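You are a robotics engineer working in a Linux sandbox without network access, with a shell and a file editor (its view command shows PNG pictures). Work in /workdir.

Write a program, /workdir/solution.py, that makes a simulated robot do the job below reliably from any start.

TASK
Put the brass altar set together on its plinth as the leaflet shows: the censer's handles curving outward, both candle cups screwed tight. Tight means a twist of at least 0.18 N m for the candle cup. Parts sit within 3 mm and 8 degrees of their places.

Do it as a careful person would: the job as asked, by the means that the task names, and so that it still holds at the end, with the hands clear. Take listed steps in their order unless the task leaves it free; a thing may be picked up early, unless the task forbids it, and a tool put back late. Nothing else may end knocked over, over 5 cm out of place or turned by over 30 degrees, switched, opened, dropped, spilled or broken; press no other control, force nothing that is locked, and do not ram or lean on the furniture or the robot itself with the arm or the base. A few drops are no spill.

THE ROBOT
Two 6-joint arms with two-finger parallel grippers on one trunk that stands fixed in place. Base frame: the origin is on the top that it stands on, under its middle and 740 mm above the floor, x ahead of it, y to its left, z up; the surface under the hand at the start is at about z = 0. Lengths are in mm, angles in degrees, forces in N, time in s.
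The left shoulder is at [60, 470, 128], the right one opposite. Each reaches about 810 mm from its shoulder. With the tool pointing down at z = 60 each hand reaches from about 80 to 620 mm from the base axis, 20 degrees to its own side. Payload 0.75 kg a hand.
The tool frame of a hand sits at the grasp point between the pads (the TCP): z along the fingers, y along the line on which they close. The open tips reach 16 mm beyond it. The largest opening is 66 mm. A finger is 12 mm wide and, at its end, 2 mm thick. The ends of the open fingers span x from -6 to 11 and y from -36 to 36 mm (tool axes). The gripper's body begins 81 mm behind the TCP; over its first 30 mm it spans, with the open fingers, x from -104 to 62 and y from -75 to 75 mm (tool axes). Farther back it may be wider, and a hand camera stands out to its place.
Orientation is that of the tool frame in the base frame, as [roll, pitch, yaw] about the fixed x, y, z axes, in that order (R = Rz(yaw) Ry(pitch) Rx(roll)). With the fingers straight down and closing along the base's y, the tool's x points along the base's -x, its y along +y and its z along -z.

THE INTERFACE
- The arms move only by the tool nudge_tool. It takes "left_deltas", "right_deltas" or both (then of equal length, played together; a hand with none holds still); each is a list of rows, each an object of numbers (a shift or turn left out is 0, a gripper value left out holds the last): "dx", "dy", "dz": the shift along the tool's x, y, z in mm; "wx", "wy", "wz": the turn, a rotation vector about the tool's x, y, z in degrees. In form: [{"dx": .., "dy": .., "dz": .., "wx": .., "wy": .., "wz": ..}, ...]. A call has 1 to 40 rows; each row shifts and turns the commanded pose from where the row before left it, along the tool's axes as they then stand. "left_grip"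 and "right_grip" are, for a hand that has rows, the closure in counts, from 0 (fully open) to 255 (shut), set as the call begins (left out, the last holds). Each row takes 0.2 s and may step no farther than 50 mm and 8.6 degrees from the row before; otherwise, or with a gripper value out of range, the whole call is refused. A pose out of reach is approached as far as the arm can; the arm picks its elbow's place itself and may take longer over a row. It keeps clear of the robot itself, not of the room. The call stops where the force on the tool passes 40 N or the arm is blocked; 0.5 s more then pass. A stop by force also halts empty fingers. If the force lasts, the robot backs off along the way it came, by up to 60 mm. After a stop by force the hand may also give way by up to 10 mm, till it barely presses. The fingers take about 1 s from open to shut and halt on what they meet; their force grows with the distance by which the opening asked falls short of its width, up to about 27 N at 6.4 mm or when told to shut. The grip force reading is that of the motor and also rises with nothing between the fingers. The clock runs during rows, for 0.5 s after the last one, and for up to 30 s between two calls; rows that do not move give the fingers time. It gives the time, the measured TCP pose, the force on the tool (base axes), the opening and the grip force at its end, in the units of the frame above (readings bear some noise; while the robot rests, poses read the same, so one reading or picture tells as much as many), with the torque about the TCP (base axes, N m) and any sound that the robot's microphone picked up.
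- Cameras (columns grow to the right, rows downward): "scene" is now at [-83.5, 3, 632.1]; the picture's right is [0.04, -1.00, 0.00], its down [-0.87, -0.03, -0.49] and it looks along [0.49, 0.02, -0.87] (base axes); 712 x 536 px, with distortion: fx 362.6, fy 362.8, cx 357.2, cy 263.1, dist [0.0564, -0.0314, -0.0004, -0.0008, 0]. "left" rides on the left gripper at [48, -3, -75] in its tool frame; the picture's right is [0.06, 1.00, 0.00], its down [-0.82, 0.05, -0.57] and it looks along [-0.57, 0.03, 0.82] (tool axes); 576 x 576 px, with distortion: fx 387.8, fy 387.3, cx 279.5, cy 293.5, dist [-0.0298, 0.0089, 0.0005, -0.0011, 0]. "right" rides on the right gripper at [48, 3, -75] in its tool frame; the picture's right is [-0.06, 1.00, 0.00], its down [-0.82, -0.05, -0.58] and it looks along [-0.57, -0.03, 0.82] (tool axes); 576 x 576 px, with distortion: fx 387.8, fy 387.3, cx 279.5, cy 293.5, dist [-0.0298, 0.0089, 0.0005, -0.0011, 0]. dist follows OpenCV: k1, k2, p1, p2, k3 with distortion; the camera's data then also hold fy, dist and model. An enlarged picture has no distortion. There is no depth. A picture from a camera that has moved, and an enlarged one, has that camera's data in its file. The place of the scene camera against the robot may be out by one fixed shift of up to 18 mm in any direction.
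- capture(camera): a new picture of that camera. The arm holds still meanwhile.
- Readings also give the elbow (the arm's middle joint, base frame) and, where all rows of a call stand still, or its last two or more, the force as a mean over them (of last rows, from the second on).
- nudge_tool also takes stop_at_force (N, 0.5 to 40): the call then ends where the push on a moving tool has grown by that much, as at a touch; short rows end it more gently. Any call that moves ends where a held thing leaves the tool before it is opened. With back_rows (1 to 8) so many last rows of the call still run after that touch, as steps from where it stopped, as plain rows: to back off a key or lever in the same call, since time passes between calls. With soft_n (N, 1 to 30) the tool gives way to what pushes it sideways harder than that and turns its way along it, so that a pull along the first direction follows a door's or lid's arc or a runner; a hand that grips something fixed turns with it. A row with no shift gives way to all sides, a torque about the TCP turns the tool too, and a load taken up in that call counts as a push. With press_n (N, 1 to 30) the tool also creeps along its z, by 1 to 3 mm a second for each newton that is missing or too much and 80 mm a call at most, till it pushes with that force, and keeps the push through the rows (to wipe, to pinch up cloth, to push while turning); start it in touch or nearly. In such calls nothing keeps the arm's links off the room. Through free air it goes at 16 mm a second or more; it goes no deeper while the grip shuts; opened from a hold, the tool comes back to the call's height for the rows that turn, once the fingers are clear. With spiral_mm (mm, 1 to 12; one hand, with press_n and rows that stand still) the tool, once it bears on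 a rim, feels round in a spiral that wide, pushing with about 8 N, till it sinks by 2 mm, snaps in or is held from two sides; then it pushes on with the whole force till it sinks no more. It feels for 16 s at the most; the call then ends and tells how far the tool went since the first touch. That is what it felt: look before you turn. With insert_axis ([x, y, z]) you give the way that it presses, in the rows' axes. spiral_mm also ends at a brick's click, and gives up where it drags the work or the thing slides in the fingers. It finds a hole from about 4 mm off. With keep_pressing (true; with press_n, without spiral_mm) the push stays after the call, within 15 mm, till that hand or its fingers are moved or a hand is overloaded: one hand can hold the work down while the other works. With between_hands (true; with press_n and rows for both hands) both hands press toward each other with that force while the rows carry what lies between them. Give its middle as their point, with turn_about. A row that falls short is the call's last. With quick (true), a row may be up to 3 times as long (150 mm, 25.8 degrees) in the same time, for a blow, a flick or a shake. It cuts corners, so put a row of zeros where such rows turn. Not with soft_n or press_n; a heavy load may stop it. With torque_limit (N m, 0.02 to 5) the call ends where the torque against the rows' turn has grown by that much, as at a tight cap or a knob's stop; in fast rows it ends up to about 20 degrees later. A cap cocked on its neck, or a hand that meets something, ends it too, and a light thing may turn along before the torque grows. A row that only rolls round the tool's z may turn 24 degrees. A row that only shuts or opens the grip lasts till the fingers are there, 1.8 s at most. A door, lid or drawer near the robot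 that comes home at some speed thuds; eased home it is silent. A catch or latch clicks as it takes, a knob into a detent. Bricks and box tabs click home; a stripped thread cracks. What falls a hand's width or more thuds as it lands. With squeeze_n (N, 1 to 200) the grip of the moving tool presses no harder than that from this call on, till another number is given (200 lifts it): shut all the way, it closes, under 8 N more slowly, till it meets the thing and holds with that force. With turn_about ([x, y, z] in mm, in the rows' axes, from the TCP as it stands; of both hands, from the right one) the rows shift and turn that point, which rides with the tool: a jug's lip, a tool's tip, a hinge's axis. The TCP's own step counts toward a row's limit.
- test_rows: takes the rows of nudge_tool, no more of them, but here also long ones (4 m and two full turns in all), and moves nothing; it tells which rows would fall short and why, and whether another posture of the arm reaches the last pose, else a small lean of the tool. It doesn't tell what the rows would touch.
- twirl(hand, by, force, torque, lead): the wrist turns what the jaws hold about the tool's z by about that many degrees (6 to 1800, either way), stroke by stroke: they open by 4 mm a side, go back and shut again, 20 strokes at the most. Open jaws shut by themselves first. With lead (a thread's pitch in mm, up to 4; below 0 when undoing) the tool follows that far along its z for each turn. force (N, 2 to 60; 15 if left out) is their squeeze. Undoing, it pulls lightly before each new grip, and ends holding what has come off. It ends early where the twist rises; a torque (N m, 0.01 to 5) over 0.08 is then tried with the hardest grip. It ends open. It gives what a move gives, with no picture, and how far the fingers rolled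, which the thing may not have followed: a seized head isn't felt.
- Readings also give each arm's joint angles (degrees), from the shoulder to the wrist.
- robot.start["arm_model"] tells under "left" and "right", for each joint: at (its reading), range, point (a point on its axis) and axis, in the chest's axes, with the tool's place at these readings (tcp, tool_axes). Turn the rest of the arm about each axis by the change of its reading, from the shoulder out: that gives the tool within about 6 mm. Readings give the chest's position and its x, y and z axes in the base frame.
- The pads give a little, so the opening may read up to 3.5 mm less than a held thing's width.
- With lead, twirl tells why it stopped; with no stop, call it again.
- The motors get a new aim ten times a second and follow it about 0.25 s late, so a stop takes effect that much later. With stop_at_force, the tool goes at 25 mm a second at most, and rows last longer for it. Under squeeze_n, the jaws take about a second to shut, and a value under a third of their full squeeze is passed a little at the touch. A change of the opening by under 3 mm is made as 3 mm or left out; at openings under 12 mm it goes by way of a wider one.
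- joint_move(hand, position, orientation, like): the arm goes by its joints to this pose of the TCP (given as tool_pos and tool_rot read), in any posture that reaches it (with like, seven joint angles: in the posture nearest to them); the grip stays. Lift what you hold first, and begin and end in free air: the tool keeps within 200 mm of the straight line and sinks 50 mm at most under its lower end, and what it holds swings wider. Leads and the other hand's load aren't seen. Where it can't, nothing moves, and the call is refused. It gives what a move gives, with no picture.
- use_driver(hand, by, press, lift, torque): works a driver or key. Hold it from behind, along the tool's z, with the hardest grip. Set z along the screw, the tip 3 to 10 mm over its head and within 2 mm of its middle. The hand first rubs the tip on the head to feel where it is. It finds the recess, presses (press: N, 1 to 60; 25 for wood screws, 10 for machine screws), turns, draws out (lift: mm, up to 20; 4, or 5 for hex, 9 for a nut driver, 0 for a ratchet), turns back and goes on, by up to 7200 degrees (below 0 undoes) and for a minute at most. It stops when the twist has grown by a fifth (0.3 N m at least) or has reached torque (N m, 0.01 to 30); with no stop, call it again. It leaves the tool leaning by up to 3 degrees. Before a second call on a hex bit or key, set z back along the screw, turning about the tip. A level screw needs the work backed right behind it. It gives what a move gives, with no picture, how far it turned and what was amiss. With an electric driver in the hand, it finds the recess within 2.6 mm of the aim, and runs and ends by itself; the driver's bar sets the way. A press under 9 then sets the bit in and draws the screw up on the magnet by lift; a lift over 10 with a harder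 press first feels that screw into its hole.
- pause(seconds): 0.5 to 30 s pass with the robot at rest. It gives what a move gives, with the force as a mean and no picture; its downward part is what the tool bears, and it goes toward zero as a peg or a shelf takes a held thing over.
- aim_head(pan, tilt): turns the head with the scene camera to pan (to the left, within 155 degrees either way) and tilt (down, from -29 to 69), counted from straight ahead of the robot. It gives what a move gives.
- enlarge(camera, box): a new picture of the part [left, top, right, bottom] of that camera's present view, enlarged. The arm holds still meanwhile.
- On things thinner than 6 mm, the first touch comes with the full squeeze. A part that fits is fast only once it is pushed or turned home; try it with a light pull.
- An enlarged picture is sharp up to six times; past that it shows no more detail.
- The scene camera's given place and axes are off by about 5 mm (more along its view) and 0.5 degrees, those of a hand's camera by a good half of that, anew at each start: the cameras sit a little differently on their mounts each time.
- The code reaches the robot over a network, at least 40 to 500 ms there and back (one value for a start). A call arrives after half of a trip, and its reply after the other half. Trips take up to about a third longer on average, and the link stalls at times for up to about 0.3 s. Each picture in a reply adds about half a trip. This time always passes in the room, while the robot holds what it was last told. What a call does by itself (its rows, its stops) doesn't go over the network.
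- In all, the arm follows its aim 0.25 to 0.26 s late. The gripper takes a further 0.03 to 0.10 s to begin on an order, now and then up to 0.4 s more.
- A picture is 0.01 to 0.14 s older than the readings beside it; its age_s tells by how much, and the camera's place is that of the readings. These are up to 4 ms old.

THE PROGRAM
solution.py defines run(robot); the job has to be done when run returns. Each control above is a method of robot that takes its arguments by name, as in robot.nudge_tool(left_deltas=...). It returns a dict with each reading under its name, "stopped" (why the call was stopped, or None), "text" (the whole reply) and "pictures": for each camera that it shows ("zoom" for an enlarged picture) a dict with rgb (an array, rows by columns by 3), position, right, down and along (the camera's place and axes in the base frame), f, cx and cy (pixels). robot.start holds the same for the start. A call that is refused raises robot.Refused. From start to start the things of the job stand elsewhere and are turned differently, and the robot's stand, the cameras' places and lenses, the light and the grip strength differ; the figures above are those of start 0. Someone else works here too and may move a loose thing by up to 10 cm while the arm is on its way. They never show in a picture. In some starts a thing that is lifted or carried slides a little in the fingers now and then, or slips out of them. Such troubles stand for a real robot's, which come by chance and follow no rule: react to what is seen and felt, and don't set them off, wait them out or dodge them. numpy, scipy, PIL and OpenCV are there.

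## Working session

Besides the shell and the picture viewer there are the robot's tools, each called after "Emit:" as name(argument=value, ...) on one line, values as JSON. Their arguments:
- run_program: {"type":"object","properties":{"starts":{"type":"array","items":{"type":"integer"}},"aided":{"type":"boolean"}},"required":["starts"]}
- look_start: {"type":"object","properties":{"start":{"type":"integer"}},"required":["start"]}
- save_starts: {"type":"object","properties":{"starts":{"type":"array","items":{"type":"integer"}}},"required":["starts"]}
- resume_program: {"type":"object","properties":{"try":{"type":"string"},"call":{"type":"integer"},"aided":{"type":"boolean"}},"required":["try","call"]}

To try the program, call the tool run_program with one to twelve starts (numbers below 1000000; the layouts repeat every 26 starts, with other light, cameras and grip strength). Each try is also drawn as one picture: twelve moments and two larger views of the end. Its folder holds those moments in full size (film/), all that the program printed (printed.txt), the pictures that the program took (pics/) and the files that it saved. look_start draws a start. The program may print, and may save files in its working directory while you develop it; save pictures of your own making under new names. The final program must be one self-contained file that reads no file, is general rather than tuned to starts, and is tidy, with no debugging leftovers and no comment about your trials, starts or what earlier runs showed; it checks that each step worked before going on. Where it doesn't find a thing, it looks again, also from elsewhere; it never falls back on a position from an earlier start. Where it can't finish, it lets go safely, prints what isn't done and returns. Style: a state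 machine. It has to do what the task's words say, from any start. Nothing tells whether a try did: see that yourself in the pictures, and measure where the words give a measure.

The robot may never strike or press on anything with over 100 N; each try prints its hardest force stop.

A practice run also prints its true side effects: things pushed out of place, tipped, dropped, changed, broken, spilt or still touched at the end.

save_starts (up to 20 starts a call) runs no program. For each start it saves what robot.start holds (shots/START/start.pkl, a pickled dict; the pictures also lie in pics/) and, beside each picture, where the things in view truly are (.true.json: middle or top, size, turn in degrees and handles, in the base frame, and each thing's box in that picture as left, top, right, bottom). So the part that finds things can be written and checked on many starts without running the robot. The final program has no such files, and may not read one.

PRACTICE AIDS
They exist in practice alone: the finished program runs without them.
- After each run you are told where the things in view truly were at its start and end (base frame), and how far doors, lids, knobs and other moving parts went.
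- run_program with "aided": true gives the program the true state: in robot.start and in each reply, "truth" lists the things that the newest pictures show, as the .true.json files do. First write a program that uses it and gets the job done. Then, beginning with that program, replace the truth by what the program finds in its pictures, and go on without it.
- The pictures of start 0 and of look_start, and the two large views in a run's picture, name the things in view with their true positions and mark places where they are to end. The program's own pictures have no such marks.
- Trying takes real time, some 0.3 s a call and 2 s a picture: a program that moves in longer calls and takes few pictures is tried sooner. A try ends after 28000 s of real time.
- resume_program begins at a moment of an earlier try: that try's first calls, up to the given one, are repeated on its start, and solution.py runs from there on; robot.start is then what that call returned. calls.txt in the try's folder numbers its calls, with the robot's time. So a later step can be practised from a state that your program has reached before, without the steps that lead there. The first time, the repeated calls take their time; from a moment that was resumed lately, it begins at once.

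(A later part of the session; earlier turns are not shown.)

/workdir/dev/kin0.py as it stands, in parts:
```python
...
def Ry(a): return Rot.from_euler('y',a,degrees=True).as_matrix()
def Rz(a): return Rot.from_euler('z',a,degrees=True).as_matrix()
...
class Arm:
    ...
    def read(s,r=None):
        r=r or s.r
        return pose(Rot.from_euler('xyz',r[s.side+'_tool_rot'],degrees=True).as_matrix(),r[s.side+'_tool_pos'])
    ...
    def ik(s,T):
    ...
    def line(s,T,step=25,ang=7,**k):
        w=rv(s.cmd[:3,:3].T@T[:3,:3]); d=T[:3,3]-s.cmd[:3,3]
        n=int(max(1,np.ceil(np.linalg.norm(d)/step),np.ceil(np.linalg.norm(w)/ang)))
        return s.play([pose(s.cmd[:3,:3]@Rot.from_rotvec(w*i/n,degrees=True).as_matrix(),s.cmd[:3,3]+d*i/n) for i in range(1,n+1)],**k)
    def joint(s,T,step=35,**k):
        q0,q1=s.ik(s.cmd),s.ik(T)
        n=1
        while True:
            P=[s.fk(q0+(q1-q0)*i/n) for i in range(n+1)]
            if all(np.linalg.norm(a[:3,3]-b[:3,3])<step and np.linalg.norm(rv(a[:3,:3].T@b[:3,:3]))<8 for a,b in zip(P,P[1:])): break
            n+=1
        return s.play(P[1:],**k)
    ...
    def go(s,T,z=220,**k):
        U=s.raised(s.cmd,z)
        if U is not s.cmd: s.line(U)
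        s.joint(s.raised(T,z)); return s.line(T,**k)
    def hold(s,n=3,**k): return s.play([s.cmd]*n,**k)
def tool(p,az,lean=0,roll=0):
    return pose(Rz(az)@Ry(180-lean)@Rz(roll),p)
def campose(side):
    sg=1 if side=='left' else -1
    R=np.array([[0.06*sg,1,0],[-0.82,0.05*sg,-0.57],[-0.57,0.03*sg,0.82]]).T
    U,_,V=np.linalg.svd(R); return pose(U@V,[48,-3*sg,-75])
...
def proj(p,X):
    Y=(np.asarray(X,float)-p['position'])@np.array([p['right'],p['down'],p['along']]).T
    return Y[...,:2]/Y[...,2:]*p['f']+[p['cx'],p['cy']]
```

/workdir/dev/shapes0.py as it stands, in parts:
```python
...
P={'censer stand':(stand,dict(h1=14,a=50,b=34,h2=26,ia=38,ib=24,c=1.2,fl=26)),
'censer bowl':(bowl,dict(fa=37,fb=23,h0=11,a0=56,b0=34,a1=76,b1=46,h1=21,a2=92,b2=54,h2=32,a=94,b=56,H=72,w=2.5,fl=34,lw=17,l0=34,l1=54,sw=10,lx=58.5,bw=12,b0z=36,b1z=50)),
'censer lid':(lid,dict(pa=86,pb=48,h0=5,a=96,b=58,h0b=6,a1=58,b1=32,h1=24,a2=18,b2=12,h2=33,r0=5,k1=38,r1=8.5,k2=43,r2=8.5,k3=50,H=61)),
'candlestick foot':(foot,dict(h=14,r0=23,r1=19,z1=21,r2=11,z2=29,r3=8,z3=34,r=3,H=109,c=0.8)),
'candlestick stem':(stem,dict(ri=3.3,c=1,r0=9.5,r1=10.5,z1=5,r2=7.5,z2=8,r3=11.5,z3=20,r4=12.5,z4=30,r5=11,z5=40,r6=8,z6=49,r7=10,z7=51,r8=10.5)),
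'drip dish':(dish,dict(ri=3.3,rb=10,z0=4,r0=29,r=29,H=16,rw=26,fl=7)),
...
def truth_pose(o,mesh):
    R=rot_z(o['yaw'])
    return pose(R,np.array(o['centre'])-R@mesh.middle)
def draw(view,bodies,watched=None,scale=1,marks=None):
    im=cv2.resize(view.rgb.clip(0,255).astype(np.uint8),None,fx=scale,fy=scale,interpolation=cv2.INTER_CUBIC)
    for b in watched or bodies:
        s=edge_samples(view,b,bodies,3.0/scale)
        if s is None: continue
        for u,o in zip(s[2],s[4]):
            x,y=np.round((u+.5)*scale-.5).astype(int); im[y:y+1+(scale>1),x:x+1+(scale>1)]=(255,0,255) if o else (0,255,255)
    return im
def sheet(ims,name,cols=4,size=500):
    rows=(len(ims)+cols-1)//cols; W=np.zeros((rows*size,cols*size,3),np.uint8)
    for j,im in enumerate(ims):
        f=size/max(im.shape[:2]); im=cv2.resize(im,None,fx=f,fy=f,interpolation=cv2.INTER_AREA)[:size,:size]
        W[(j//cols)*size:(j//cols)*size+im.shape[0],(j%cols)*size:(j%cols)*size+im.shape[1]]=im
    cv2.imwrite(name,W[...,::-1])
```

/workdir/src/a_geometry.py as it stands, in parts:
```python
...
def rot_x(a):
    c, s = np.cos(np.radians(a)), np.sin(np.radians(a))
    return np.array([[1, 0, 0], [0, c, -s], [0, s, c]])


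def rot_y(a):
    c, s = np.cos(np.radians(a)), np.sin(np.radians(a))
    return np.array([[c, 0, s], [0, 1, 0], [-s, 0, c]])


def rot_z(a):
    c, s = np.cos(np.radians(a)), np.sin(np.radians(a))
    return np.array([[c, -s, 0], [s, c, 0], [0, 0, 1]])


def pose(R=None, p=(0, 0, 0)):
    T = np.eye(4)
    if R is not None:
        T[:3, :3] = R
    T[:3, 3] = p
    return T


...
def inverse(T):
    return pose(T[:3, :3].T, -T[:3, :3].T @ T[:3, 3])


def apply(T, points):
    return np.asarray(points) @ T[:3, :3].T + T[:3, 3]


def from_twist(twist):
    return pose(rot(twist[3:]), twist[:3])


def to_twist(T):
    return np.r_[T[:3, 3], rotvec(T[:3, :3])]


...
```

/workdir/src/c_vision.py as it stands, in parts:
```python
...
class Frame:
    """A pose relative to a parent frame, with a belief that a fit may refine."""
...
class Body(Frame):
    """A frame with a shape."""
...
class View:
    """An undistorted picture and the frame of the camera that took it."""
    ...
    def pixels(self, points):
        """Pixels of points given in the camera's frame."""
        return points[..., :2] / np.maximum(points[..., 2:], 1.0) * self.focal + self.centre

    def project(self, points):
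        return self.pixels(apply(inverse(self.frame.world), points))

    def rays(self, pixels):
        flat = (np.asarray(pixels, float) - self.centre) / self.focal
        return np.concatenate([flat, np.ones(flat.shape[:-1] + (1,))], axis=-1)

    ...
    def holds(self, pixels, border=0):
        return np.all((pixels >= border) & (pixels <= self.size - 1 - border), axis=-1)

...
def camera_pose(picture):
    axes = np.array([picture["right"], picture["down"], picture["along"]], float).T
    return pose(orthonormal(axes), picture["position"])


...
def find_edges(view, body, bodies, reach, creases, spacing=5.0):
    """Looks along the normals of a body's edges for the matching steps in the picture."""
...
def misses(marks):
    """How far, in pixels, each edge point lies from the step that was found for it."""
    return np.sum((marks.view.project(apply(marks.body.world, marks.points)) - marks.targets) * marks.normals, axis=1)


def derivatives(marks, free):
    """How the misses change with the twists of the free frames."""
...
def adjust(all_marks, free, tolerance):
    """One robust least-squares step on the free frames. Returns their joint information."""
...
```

View /tmp/x.png

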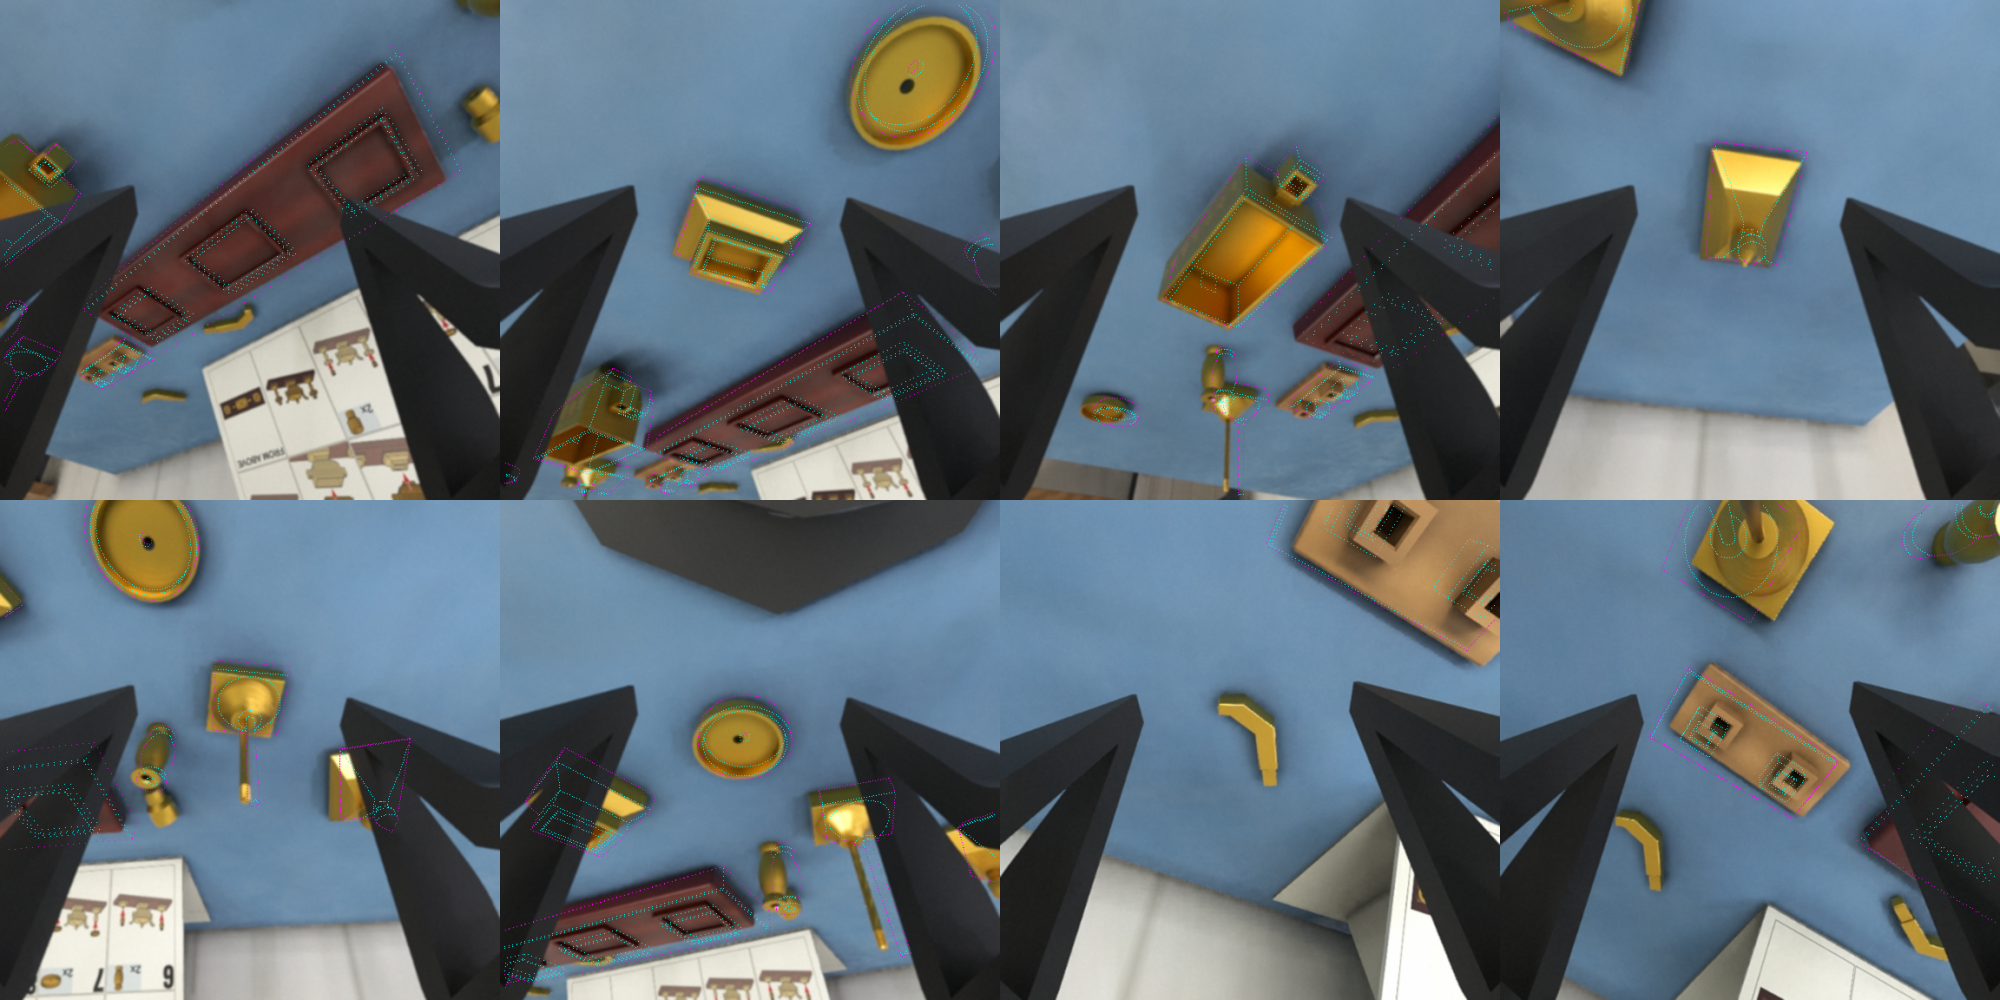

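```bash
cd /workdir/dev; cat > ba.py <<'E'
from shapes0 import *
import pickle,json,time,copy
def finger_mask(pics):
    med=np.median([p['rgb'] for p in pics],axis=0).astype(np.uint8)
    m=(med.max(2)<95).astype(np.uint8)
    return cv2.dilate(m,np.ones((13,13),np.uint8))
def drop(m,keep): return m._replace(**{k:getattr(m,k)[keep] for k in('edge','along','points','normals','targets','weights','outline','found')})
def unmasked(m):
    v=m.view
    if not hasattr(v,'fmask'): return m
    base=v.base
    u=np.round(base.pixels(v.rays(m.targets))).astype(int).clip(0,575)
    return drop(m,v.fmask[u[:,1],u[:,0]]==0)
def shape_step(marks,free,bodies,Pp,names,tol,fixed=(),sig=3.0,P0=None):
    keys=[(n,k) for n in names for k in Pp[n][1] if (n,k) not in fixed]
    dV={}
    for n,k in keys:
        f,p=Pp[n]; q=dict(p); q[k]+=0.01
        dV[n,k]=(f(q).vertices-f(p).vertices)/0.01
    N=6*len(free); H=np.zeros((N+len(keys),)*2); g=np.zeros(N+len(keys))
    for k,fr in enumerate(free):
        b=slice(6*k,6*k+6); H[b,b]=fr.information; g[b]=fr.information@to_twist(inverse(fr.prior)@fr.T)
    for j,(n,k) in enumerate(keys):
        H[N+j,N+j]=1/sig**2; g[N+j]=(Pp[n][1][k]-P0[n][1][k])/sig**2
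    for m in marks:
        if not len(m.edge): continue
        miss=misses(m); J=np.zeros((len(miss),N+len(keys))); J[:,:N]=derivatives(m,free)
        Jb=derivatives(m,[m.body])[:,:3]; e=m.body.mesh.edges[m.edge]
        for j,(n,k) in enumerate(keys):
            if n==m.body.name:
                d=dV[n,k]; J[:,N+j]=np.sum(Jb*(d[e[:,0]]*(1-m.along[:,None])+d[e[:,1]]*m.along[:,None]),1)
        w=m.weights/(1+(miss/tol)**2)**2/max(tol,1)**2
        c=np.flatnonzero(np.abs(J).sum(0)); Jc=J[:,c]
        H[np.ix_(c,c)]+=Jc.T@(Jc*w[:,None]); g[c]+=Jc.T@(miss*w)
    s=-np.linalg.solve(H,g); C=np.sqrt(np.diag(np.linalg.inv(H)))
    for k,fr in enumerate(free): fr.T=fr.T@from_twist(s[6*k:6*k+6])
    for j,(n,k) in enumerate(keys): Pp[n][1][k]+=s[N+j]
    M={n:Pp[n][0](Pp[n][1]) for n in names}
    for b in bodies:
        if b.name in M: b.mesh=M[b.name]
    return {k:C[N+j] for j,k in enumerate(keys)}
def scene_bodies(truth,M):
    B=[]
    for o in truth:
        if o['name'] not in M: continue
        m=M[o['name']];T=truth_pose(o,m); sg=[.4,.4,.02,.02,.02,.4]
        if o['name']=='candle cup':
            R=rot_z(o['yaw']+o.get('dy',0))@rot_y(o['tilt']); T=pose(R,np.array(o['centre'])-R@m.middle); sg=[1,1,1,20,20,1]
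        if o['name']=='censer handle':
            R=rot_z(o['yaw'])@rot_x(o.get('side',90)); T=pose(R,np.array(o['centre'])-R@m.middle); sg=[1,.2,1,.2,1,.2]
        b=Body(m,T,sigma=sg); b.name=o['name']; B.append(b)
    return B
E
cat > t2.py <<'E'
from ba import *
out,log=pickle.load(open('/workdir/runs/005_start2/out.pkl','rb'))
truth=json.load(open('/workdir/shots/2/pics/000_scene.true.json'))['things']
M={n:f(p) for n,(f,p) in P.items()}
ims=[]
import glob
from PIL import Image
for side,dy in((90,0),(-90,90),(90,-90),(90,180)):
  for o in truth: o['side']=side; o['dy']=dy
  B=scene_bodies(truth,M)
  for n in('009','011','012','013')[2:3]:
    p=json.load(open(f'/workdir/runs/003_start2/pics/{n}_zoom.json')); p['rgb']=np.array(Image.open(f'/workdir/runs/003_start2/pics/{n}_zoom.png'))
    v=View(p,Frame(camera_pose(p)))
    ims.append(draw(v,B))
  tag,side,o,p,r=out[51]
  v=View(p,Frame(camera_pose(p))); ims.append(draw(v,B))
sheet(ims,'/tmp/x.png')
E
python3 t2.py
```

```text
(no output)
```

View /tmp/x.png

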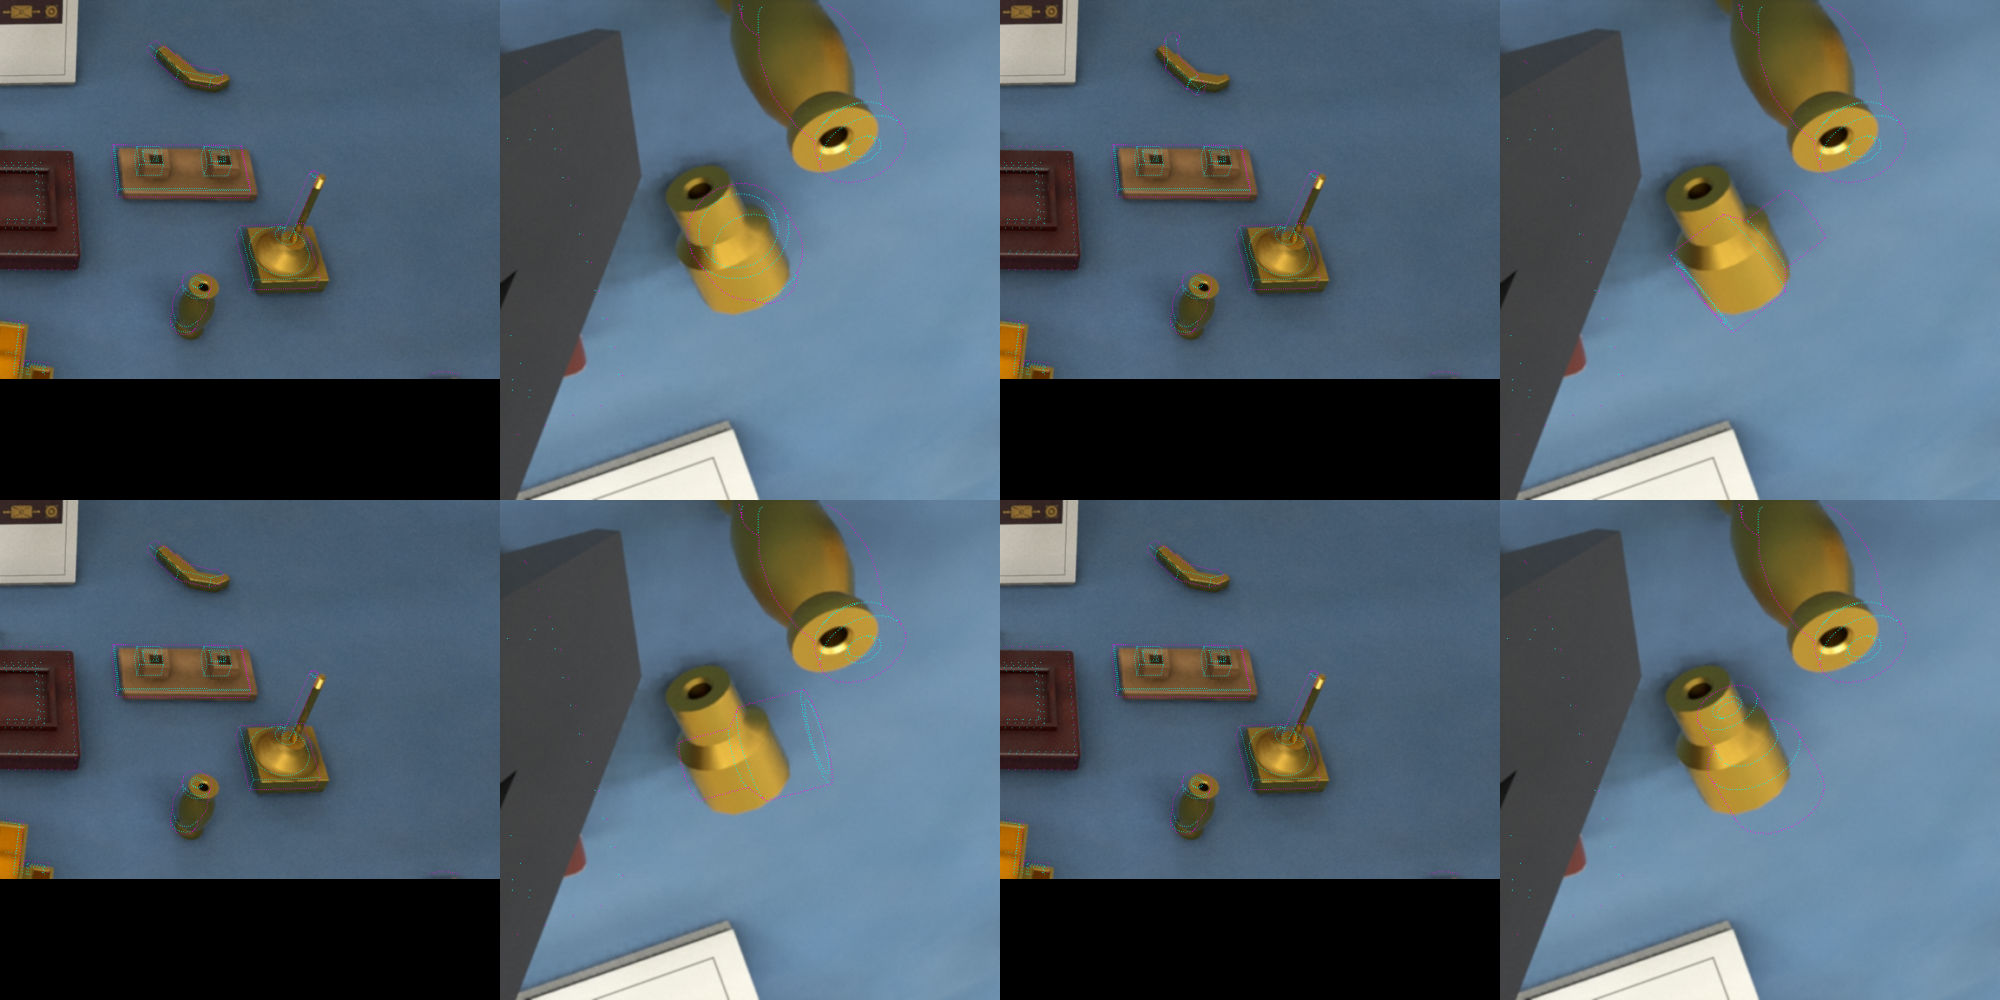

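```bash
cd /workdir/dev; cat > t3.py <<'E'
from ba import *
from PIL import Image
out,log=pickle.load(open('/workdir/runs/005_start2/out.pkl','rb'))
truth=json.load(open('/workdir/shots/2/pics/000_scene.true.json'))['things']
P0=copy.deepcopy(P)
M={n:f(p) for n,(f,p) in P.items()}
for o in truth:
    o['dy']=180
    if o['name']=='candle cup': o['tilt']=90
B=scene_bodies(truth,M)
masks={s:finger_mask([o[3] for o in out if o[1]==s and not o[0].endswith('z')]) for s in('left','right')}
st=[]
for i in range(0,len(out),2):
    p=out[i][3]; fr=Frame(camera_pose(p),sigma=[6,6,6,3,3,3])
    v,z=View(p,fr),View(out[i+1][3],fr)
    for w in(v,z): w.fmask=masks[out[i][1]]; w.base=v
    st.append((fr,[v,z],out[i][2]['name']))
sv=[]
for n in('009','011','012','013'):
    p=json.load(open(f'/workdir/runs/003_start2/pics/{n}_zoom.json')); p['rgb']=np.array(Image.open(f'/workdir/runs/003_start2/pics/{n}_zoom.png'))
    if not sv: sf=Frame(camera_pose(p),sigma=[15,15,15,1,1,1])
    sv.append(View(p,sf))
st.append((sf,sv,'scene'))
def getmarks(views,reach,cr,sp=6):
    ms=[]
    for v in views:
        u=v.project(np.array([apply(b.world,b.mesh.middle) for b in B]))
        for b,x in zip(B,u):
            d=apply(inverse(v.frame.world)@b.world,b.mesh.middle)[2]
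            if d<30 or not v.holds(x,-b.mesh.radius*v.focal[0]/d) or v.focal[0]/d<0.9: continue
            m=find_edges(v,b,B,reach,cr,sp)
            if m is not None: ms.append(unmasked(m))
    return ms
t0=time.time()
for fr,vs,n in st:
    for reach in(30,22,15,10,7,5):
        ms=getmarks(vs[:1] if n!='scene' else vs,reach,False)
        for tol in(reach,reach*.6,reach*.45): adjust(ms,[fr],tol)
print(time.time()-t0)
free=[s[0] for s in st]+B
for it,reach in enumerate((10,8,6,5,5,4,3,3,2.5,2.5)):
    ms=[m for s in st for m in getmarks(s[1],reach,it>=2)]
    for tol in(reach*.6,reach*.4): C=shape_step(ms,free,B,P,list(P),tol,P0=P0)
    e=np.concatenate([misses(m)[m.outline&m.found] for m in ms]); print(it,len(e),np.median(np.abs(e)),np.median(e),time.time()-t0)
for n in P: print(n,{k:f'{v:.1f}'+('?' if C[n,k]>.3 else '') for k,v in P[n][1].items()})
for b in B:
    if 'cup' in b.name: print(b.T[:3,2],apply(b.T,b.mesh.middle))
print(to_twist(inverse(sf.prior)@sf.T))
pickle.dump(({n:P[n][1] for n in P},[s[0].T for s in st],[b.T for b in B]),open('ba1.pkl','wb'))
sheet([draw(st[i][1][1],B) for i in(5,8,9,12,16,19,20,23,25,28,29,31)],'/tmp/x.png',4,576)
E
python3 t3.py
```

```text
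2.8730762004852295
0 15624 1.1149248160965617 0.6742517672084734 4.222013473510742
1 15861 0.8481148553662904 -0.2216637585318001 5.554164886474609
2 15906 0.5701167141906998 0.23412083700005437 7.055742502212524
3 16148 0.507121738120478 0.013185412106050065 8.578111410140991
4 15821 0.447207291265438 0.19184536061643037 10.078337907791138
5 16025 0.4391527528683462 0.021102771613834996 11.580970048904419
6 15384 0.370226515725973 0.17519987291503203 13.119179248809814
7 15364 0.3698419100276482 0.04256193002001718 14.614131450653076
8 15169 0.32291767357144147 0.10937128383568437 16.04164695739746
9 15079 0.31885601344667697 0.06010638014060183 17.505817413330078
censer stand {'h1': '15.5', 'a': '48.2', 'b': '36.1', 'h2': '25.8', 'ia': '40.3', 'ib': '25.0', 'c': '0.0', 'fl': '26.1'}
censer bowl {'fa': '35.1?', 'fb': '23.3?', 'h0': '12.5?', 'a0': '55.2?', 'b0': '34.0?', 'a1': '74.7?', 'b1': '50.5?', 'h1': '22.2?', 'a2': '93.9', 'b2': '56.1', 'h2': '34.8', 'a': '94.4', 'b': '56.4', 'H': '71.4', 'w': '-0.0', 'fl': '34.8', 'lw': '16.2', 'l0': '34.5', 'l1': '53.6', 'sw': '9.5', 'lx': '59.2', 'bw': '12.2?', 'b0z': '34.1?', 'b1z': '53.0'}
censer lid {'pa': '84.9?', 'pb': '44.8?', 'h0': '8.8', 'a': '96.0', 'b': '58.1', 'h0b': '8.8', 'a1': '59.0?', 'b1': '36.0?', 'h1': '23.2', 'a2': '18.2?', 'b2': '18.4?', 'h2': '29.6', 'r0': '5.9', 'k1': '35.7?', 'r1': '9.2', 'k2': '39.0', 'r2': '9.5', 'k3': '48.2', 'H': '61.0'}
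candlestick foot {'h': '15.9', 'r0': '24.0', 'r1': '21.6', 'z1': '20.5', 'r2': '11.5', 'z2': '27.7', 'r3': '9.0', 'z3': '33.4', 'r': '2.9', 'H': '107.3', 'c': '-0.0'}
candlestick stem {'ri': '3.5', 'c': '1.0', 'r0': '10.6', 'r1': '10.1', 'z1': '3.6?', 'r2': '7.9', 'z2': '8.0', 'r3': '11.7', 'z3': '17.6?', 'r4': '12.8', 'z4': '27.6?', 'r5': '12.0', 'z5': '37.4', 'r6': '7.9', 'z6': '48.0', 'r7': '9.8', 'z7': '51.0?', 'r8': '10.6'}
drip dish {'ri': '3.3', 'rb': '10.0?', 'z0': '5.3', 'r0': '28.9', 'r': '29.2', 'H': '15.8', 'rw': '26.5', 'fl': '7.5'}
candle cup {'ri': '3.2', 'c': '1.1', 'r0': '9.0', 'z0': '13.2', 'r': '13.3', 'z1': '18.3', 'rw': '10.5?', 'fl': '21.0?'}
censer handle {'t': '8.8', 't2': '8.6', 'z0': '15.9', 'w': '5.5', 'x1': '5.3', 'z1': '44.5?', 'x2': '-5.7', 'z2': '49.0', 'x3': '18.8?', 'z3': '59.2?', 'x4': '9.8?', 'z4': '66.6', 'x5': '25.4?', 'z5': '60.6?', 'x6': '24.2?', 'z6': '67.5', 'th': '10.9'}
altar plinth {'c': '3.2', 'h': '23.5', 'x': '131.3', 'g': '0.1', 'w': '1.8', 'e': '1.8'}
handle block {'h': '9.5', 'w': '20.4', 's': '9.9', 'x': '28.1'}
[0.94160686 0.22985547 0.24605484] [444.41503498 329.30073234  12.94676021]
[ 0.83441154 -0.52539099  0.16649833] [ 101.39719863 -158.53429463   14.40696523]
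[ 3.29283635  7.49542752  5.20617178  0.6906122  -0.44462926 -0.24829522]
```

View /tmp/x.png

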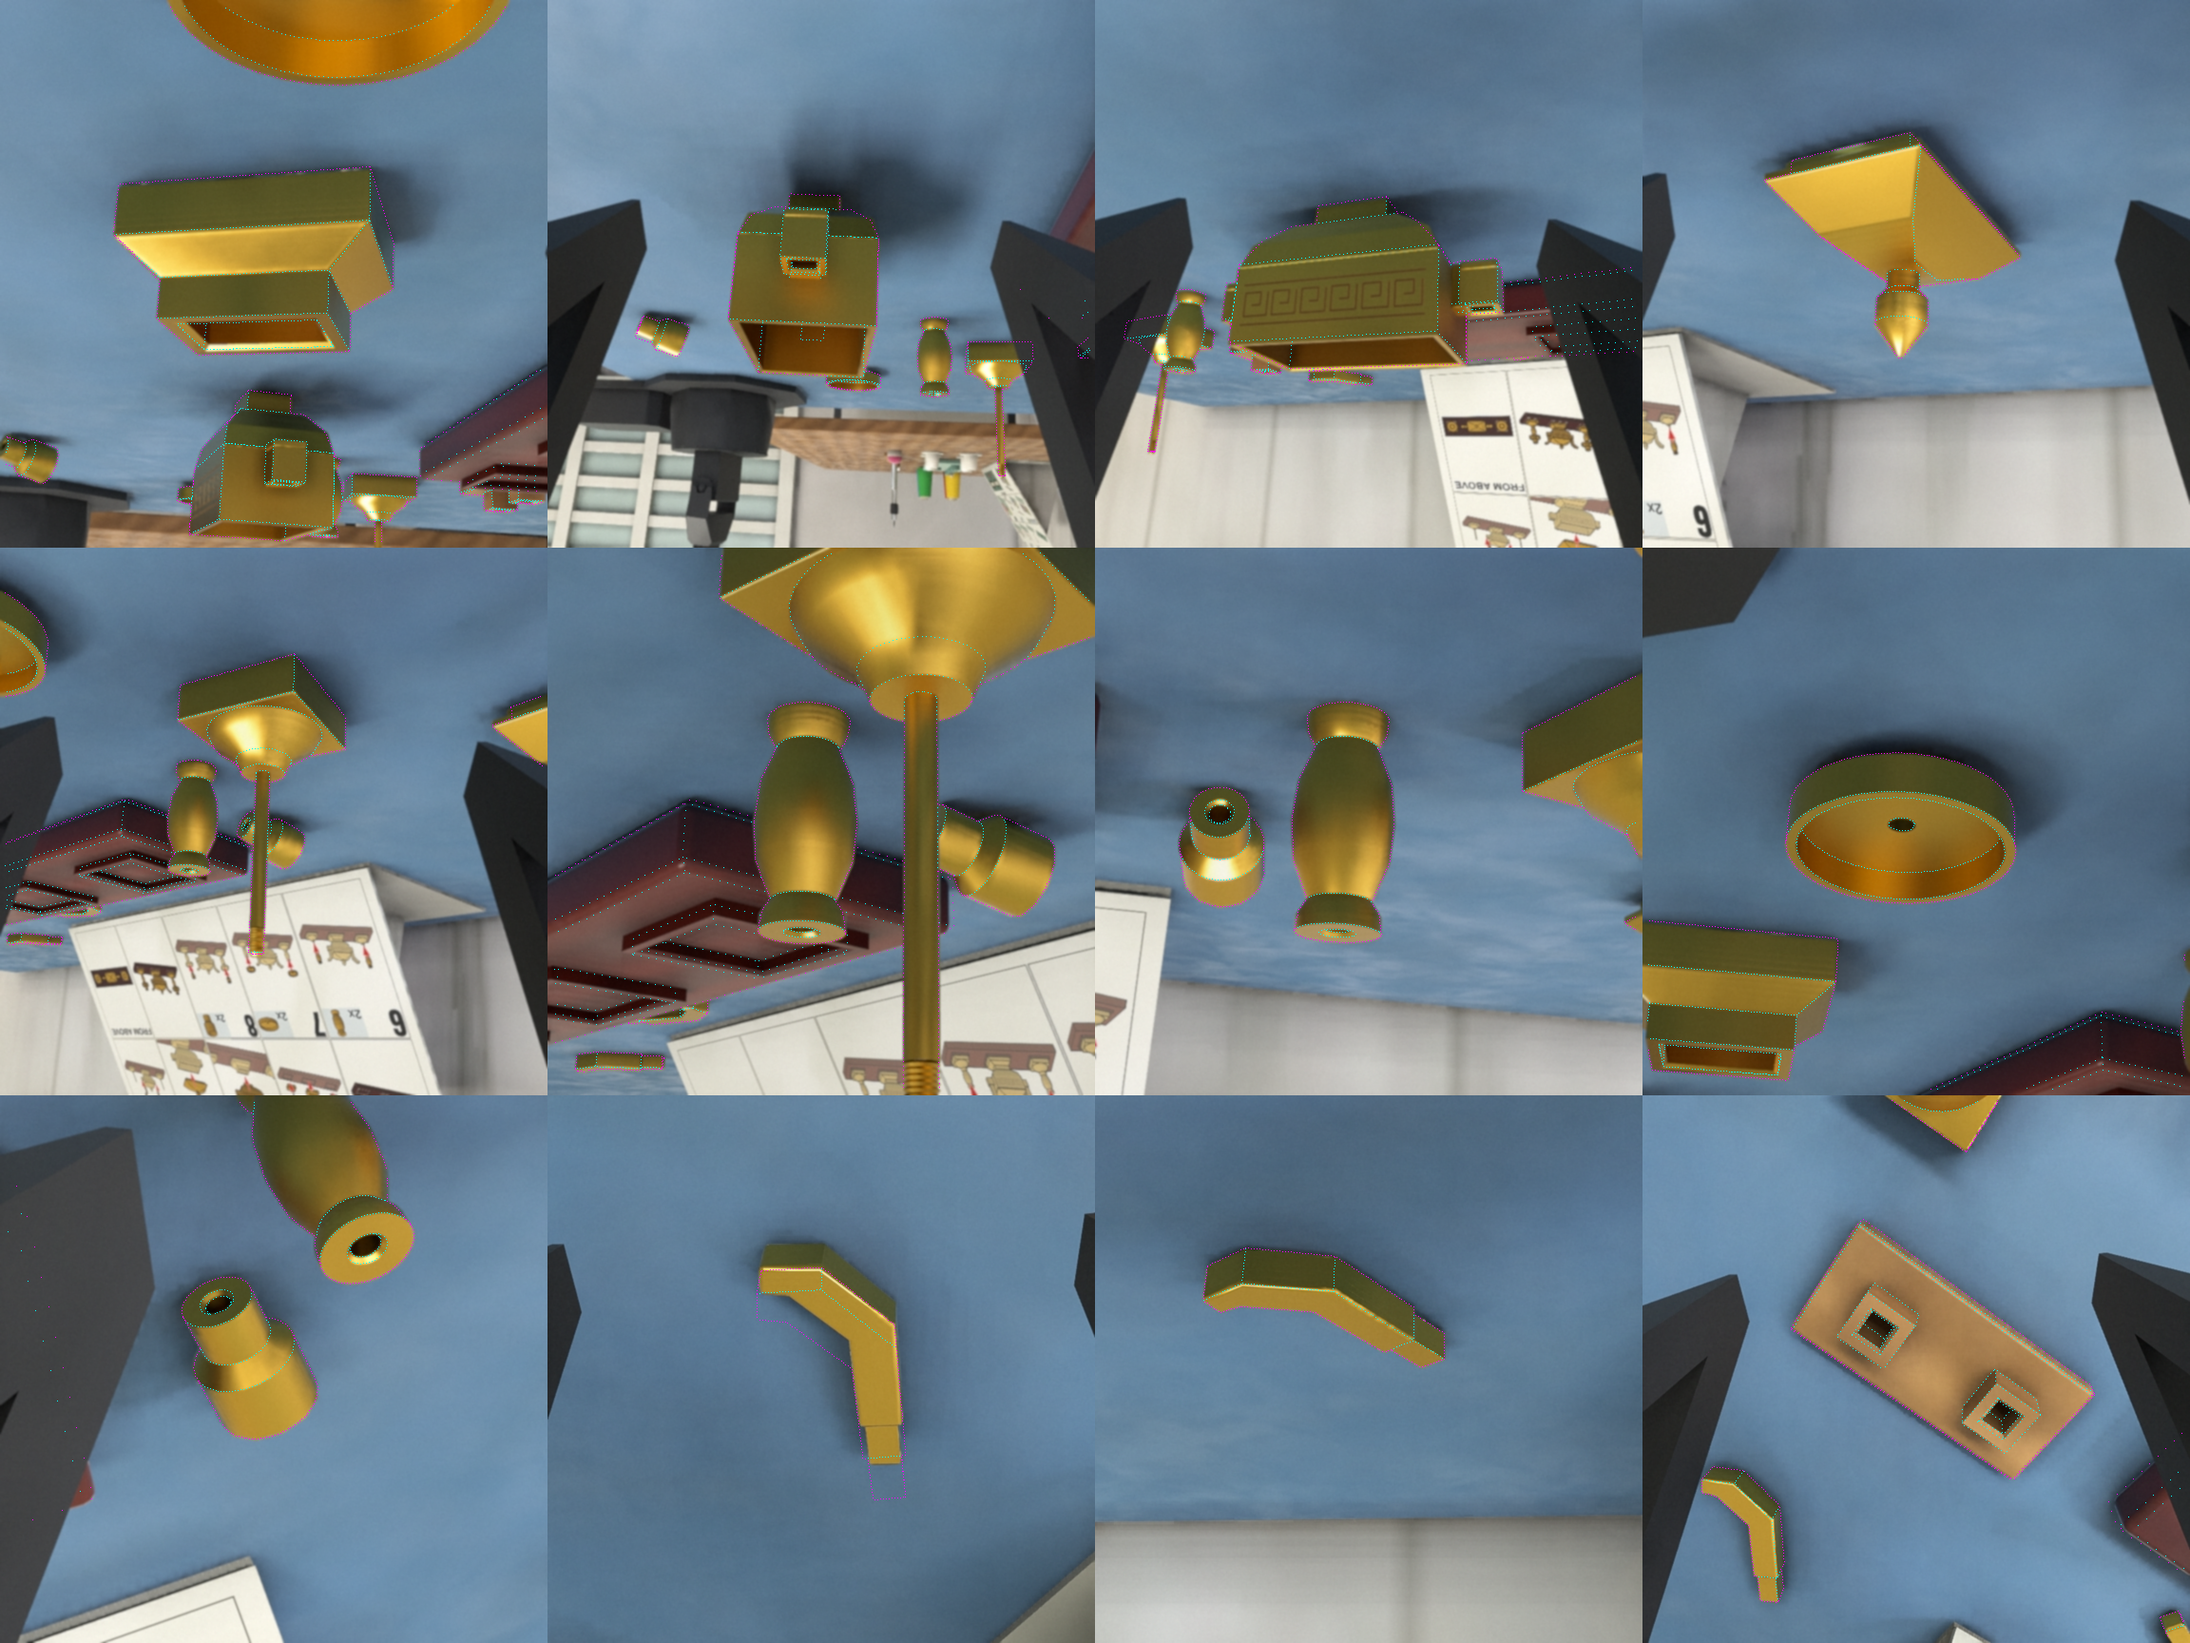

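```bash
cd /workdir; cat > solution.py <<'E'
import sys; sys.path.insert(0,'/workdir/dev')
from kin0 import *
def run(robot):
    log=[]; A={h:Arm(robot,h,log) for h in('left','right')}
    out=[]; a=A['left']; sc=robot.start['pictures']['scene']
    def cap(a,tag):
        p=robot.capture(camera=a.side)['pictures'][a.side]; out.append((tag,a.side,a.cmd,p,a.r))
    home=a.cmd
    c=np.array([200,60,200.]); d=c-sc['position']; d/=np.linalg.norm(d)
    z=np.cross(d,[0,0,1]); z/=np.linalg.norm(z); z*=-np.sign(z[1])
    R0=np.array([d,np.cross(z,d),z]).T
    first=True
    for roll in(0,45,90,135,-45,-90,-135,180):
        T=pose(R0@Rz(roll),c)
        if a.ik(T) is None: print('skip',roll); continue
        a.joint(T); a.hold(3)
        for tag,off,h in(('f',-30,52),('g',-110,125)):
            u=proj(sc,a.read()[:3,3]+z*off)
            p=robot.enlarge(camera='scene',box=[int(v) for v in(u[0]-h,u[1]-h*.75,u[0]+h,u[1]+h*.75)])['pictures']['zoom']
            out.append((f'{tag}{roll}','scene',a.cmd,p,a.r))
    a.joint(tool([250,250,230],-45,0,0))
    for side in('left','right'):
        b=A[side]
        b.go(tool([230,-100*b.sg,150],0,-20 ,0) if side=='left' else tool([330,-450,150],0,0,0))
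        for g in(0,50,100,150,200,230,255,0):
            b.hold(6,grip=g); cap(b,f'open{g}'); print(side,g,b.r[side+'_opening'],b.r[side+'_grasp_force'])
        if side=='left': b.go(home)
    T0=tool([380,200,170],-40,0,0); a.go(T0); a.hold(3); cap(a,'h0')
    for ax in range(3):
        for sg,n in((1,5),(-1,7),(1,2)):
            for i in range(n):
                T=a.cmd.copy(); T[ax,3]+=2*sg; a.line(T); cap(a,f'h{ax}')
    for ax in range(3):
        for sg,n in((1,3),(-1,5),(1,2)):
            for i in range(n):
                w=np.zeros(3); w[ax]=sg*1.5
                a.line(a.cmd@pose(Rot.from_rotvec(w,degrees=True).as_matrix())); cap(a,f'r{ax}')
    rng=np.random.default_rng(0)
    for side,n in(('left',36),('right',28)):
        a=A[side]; k=0; home=a.cmd
        while k<n:
            tgt=np.array([rng.uniform(250,450),rng.uniform(0,380) if side=='left' else rng.uniform(-250,60),20])
            az=np.degrees(np.arctan2(*(tgt-a.sh)[1::-1]))
            R=Rz(az+rng.uniform(-70,70))@Ry(180-rng.uniform(-5,45))@Rz(rng.choice([0,0,180,90,-90])+rng.uniform(-30,30))
            ax=R@campose(side)[:3,2]
            if ax[2]>-0.55: continue
            T=pose(R,tgt-ax*rng.uniform(230,330)-R@campose(side)[:3,3])
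            q=a.ik(T)
            if q is None or abs(q[3])>90 or q[4]<20 or T[2,3]<150 or T[0,3]>450: continue
            a.go(T,z=200); a.hold(2); cap(a,'rand'); k+=1
        a.go(tool([300,-400*a.sg,250],0))
    pickle.dump((out,log),open('out.pkl','wb'))
E
```

```text
(no output)
```

Emit:
run_program(starts=[2])

```text
start 2: the program ran to its end; ended at 695 s after 532 calls; force stops 0; side effects: none; picture: runs/006_start2/film.png
truly, at the start (base frame, mm): altar plinth middle [420.0, 100.0, 15.0], turned -90.0 degrees; censer stand middle [227.0, 250.0, 19.0], turned 20.0 degrees; censer bowl middle [252.0, 11.0, 36.0], turned -97.0 degrees; censer lid middle [443.0, 525.0, 31.0], turned -176.0 degrees; censer handle middle [593.0, -200.0, 6.0], turned -56.0 degrees; candlestick foot middle [336.0, 421.0, 55.0], turned -103.0 degrees; candlestick stem middle [365.0, 346.0, 28.0], turned 128.0 degrees; drip dish middle [227.0, 376.0, 8.0], turned 13.0 degrees; censer handle middle [508.0, 13.0, 6.0], turned 157.0 degrees; candlestick foot middle [375.0, -245.0, 55.0], turned 3.0 degrees; candlestick stem middle [317.0, -165.0, 28.0], turned 120.0 degrees; drip dish middle [240.0, -343.0, 8.0], turned 48.0 degrees; candle cup middle [444.0, 328.0, 13.0], turned -166.0 degrees; candle cup middle [102.0, -160.0, 13.0], turned 144.0 degrees; handle block middle [465.0, -180.0, 12.0], turned -90.0 degrees
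truly, at the end (base frame, mm): altar plinth middle [420.0, 100.0, 15.0], turned -90.0 degrees; censer stand middle [227.0, 250.0, 19.0], turned 20.0 degrees; censer bowl middle [252.0, 11.0, 36.0], turned -97.0 degrees; censer lid middle [443.0, 525.0, 31.0], turned -176.0 degrees; censer handle middle [593.0, -200.0, 6.0], turned -56.0 degrees; candlestick foot middle [336.0, 421.0, 55.0], turned -103.0 degrees; candlestick stem middle [365.0, 346.0, 28.0], turned 128.0 degrees; drip dish middle [227.0, 376.0, 8.0], turned 13.0 degrees; censer handle middle [508.0, 13.0, 6.0], turned 157.0 degrees; candlestick foot middle [375.0, -245.0, 55.0], turned 3.0 degrees; candlestick stem middle [317.0, -165.0, 28.0], turned 120.0 degrees; drip dish middle [240.0, -343.0, 8.0], turned 48.0 degrees; candle cup middle [444.0, 328.0, 13.0], turned -166.0 degrees; candle cup middle [102.0, -160.0, 13.0], turned 144.0 degrees; handle block middle [465.0, -180.0, 12.0], turned -90.0 degrees
left 0 66.1 0.0
left 50 52.9 0.0
left 100 40.0 0.2
left 150 26.9 0.0
left 200 14.0 0.1
left 230 5.9 0.1
left 255 0.0 25.8
left 0 66.1 0.1
right 0 66.1 0.0
right 50 52.9 0.1
right 100 40.0 0.1
right 150 26.9 0.1
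right 200 14.0 0.0
right 230 5.9 0.0
right 255 0.0 25.4
right 0 65.5 0.0
```

```bash
cd /workdir/dev; python3 - <<'E'
from shapes0 import *
import pickle
out,log=pickle.load(open('../runs/006_start2/out.pkl','rb'))
ims=[]
for tag,side,cmd,p,r in out:
    if side=='scene' and tag[1:] in('0','90','-90','180','45'):
        im=(255*(p['rgb']/255.)**0.6).astype(np.uint8); cv2.putText(im,tag,(5,30),0,1,(255,255,0),2); ims.append(im)
print(len(ims))
ims=ims[0::2]+ims[1::2]
W=np.vstack([np.hstack(ims[i:i+3]+[ims[0]*0]*(3-len(ims[i:i+3]))) for i in range(0,len(ims),3)])
cv2.imwrite('/tmp/x.png',W[...,::-1])
E
```

```text
10
```

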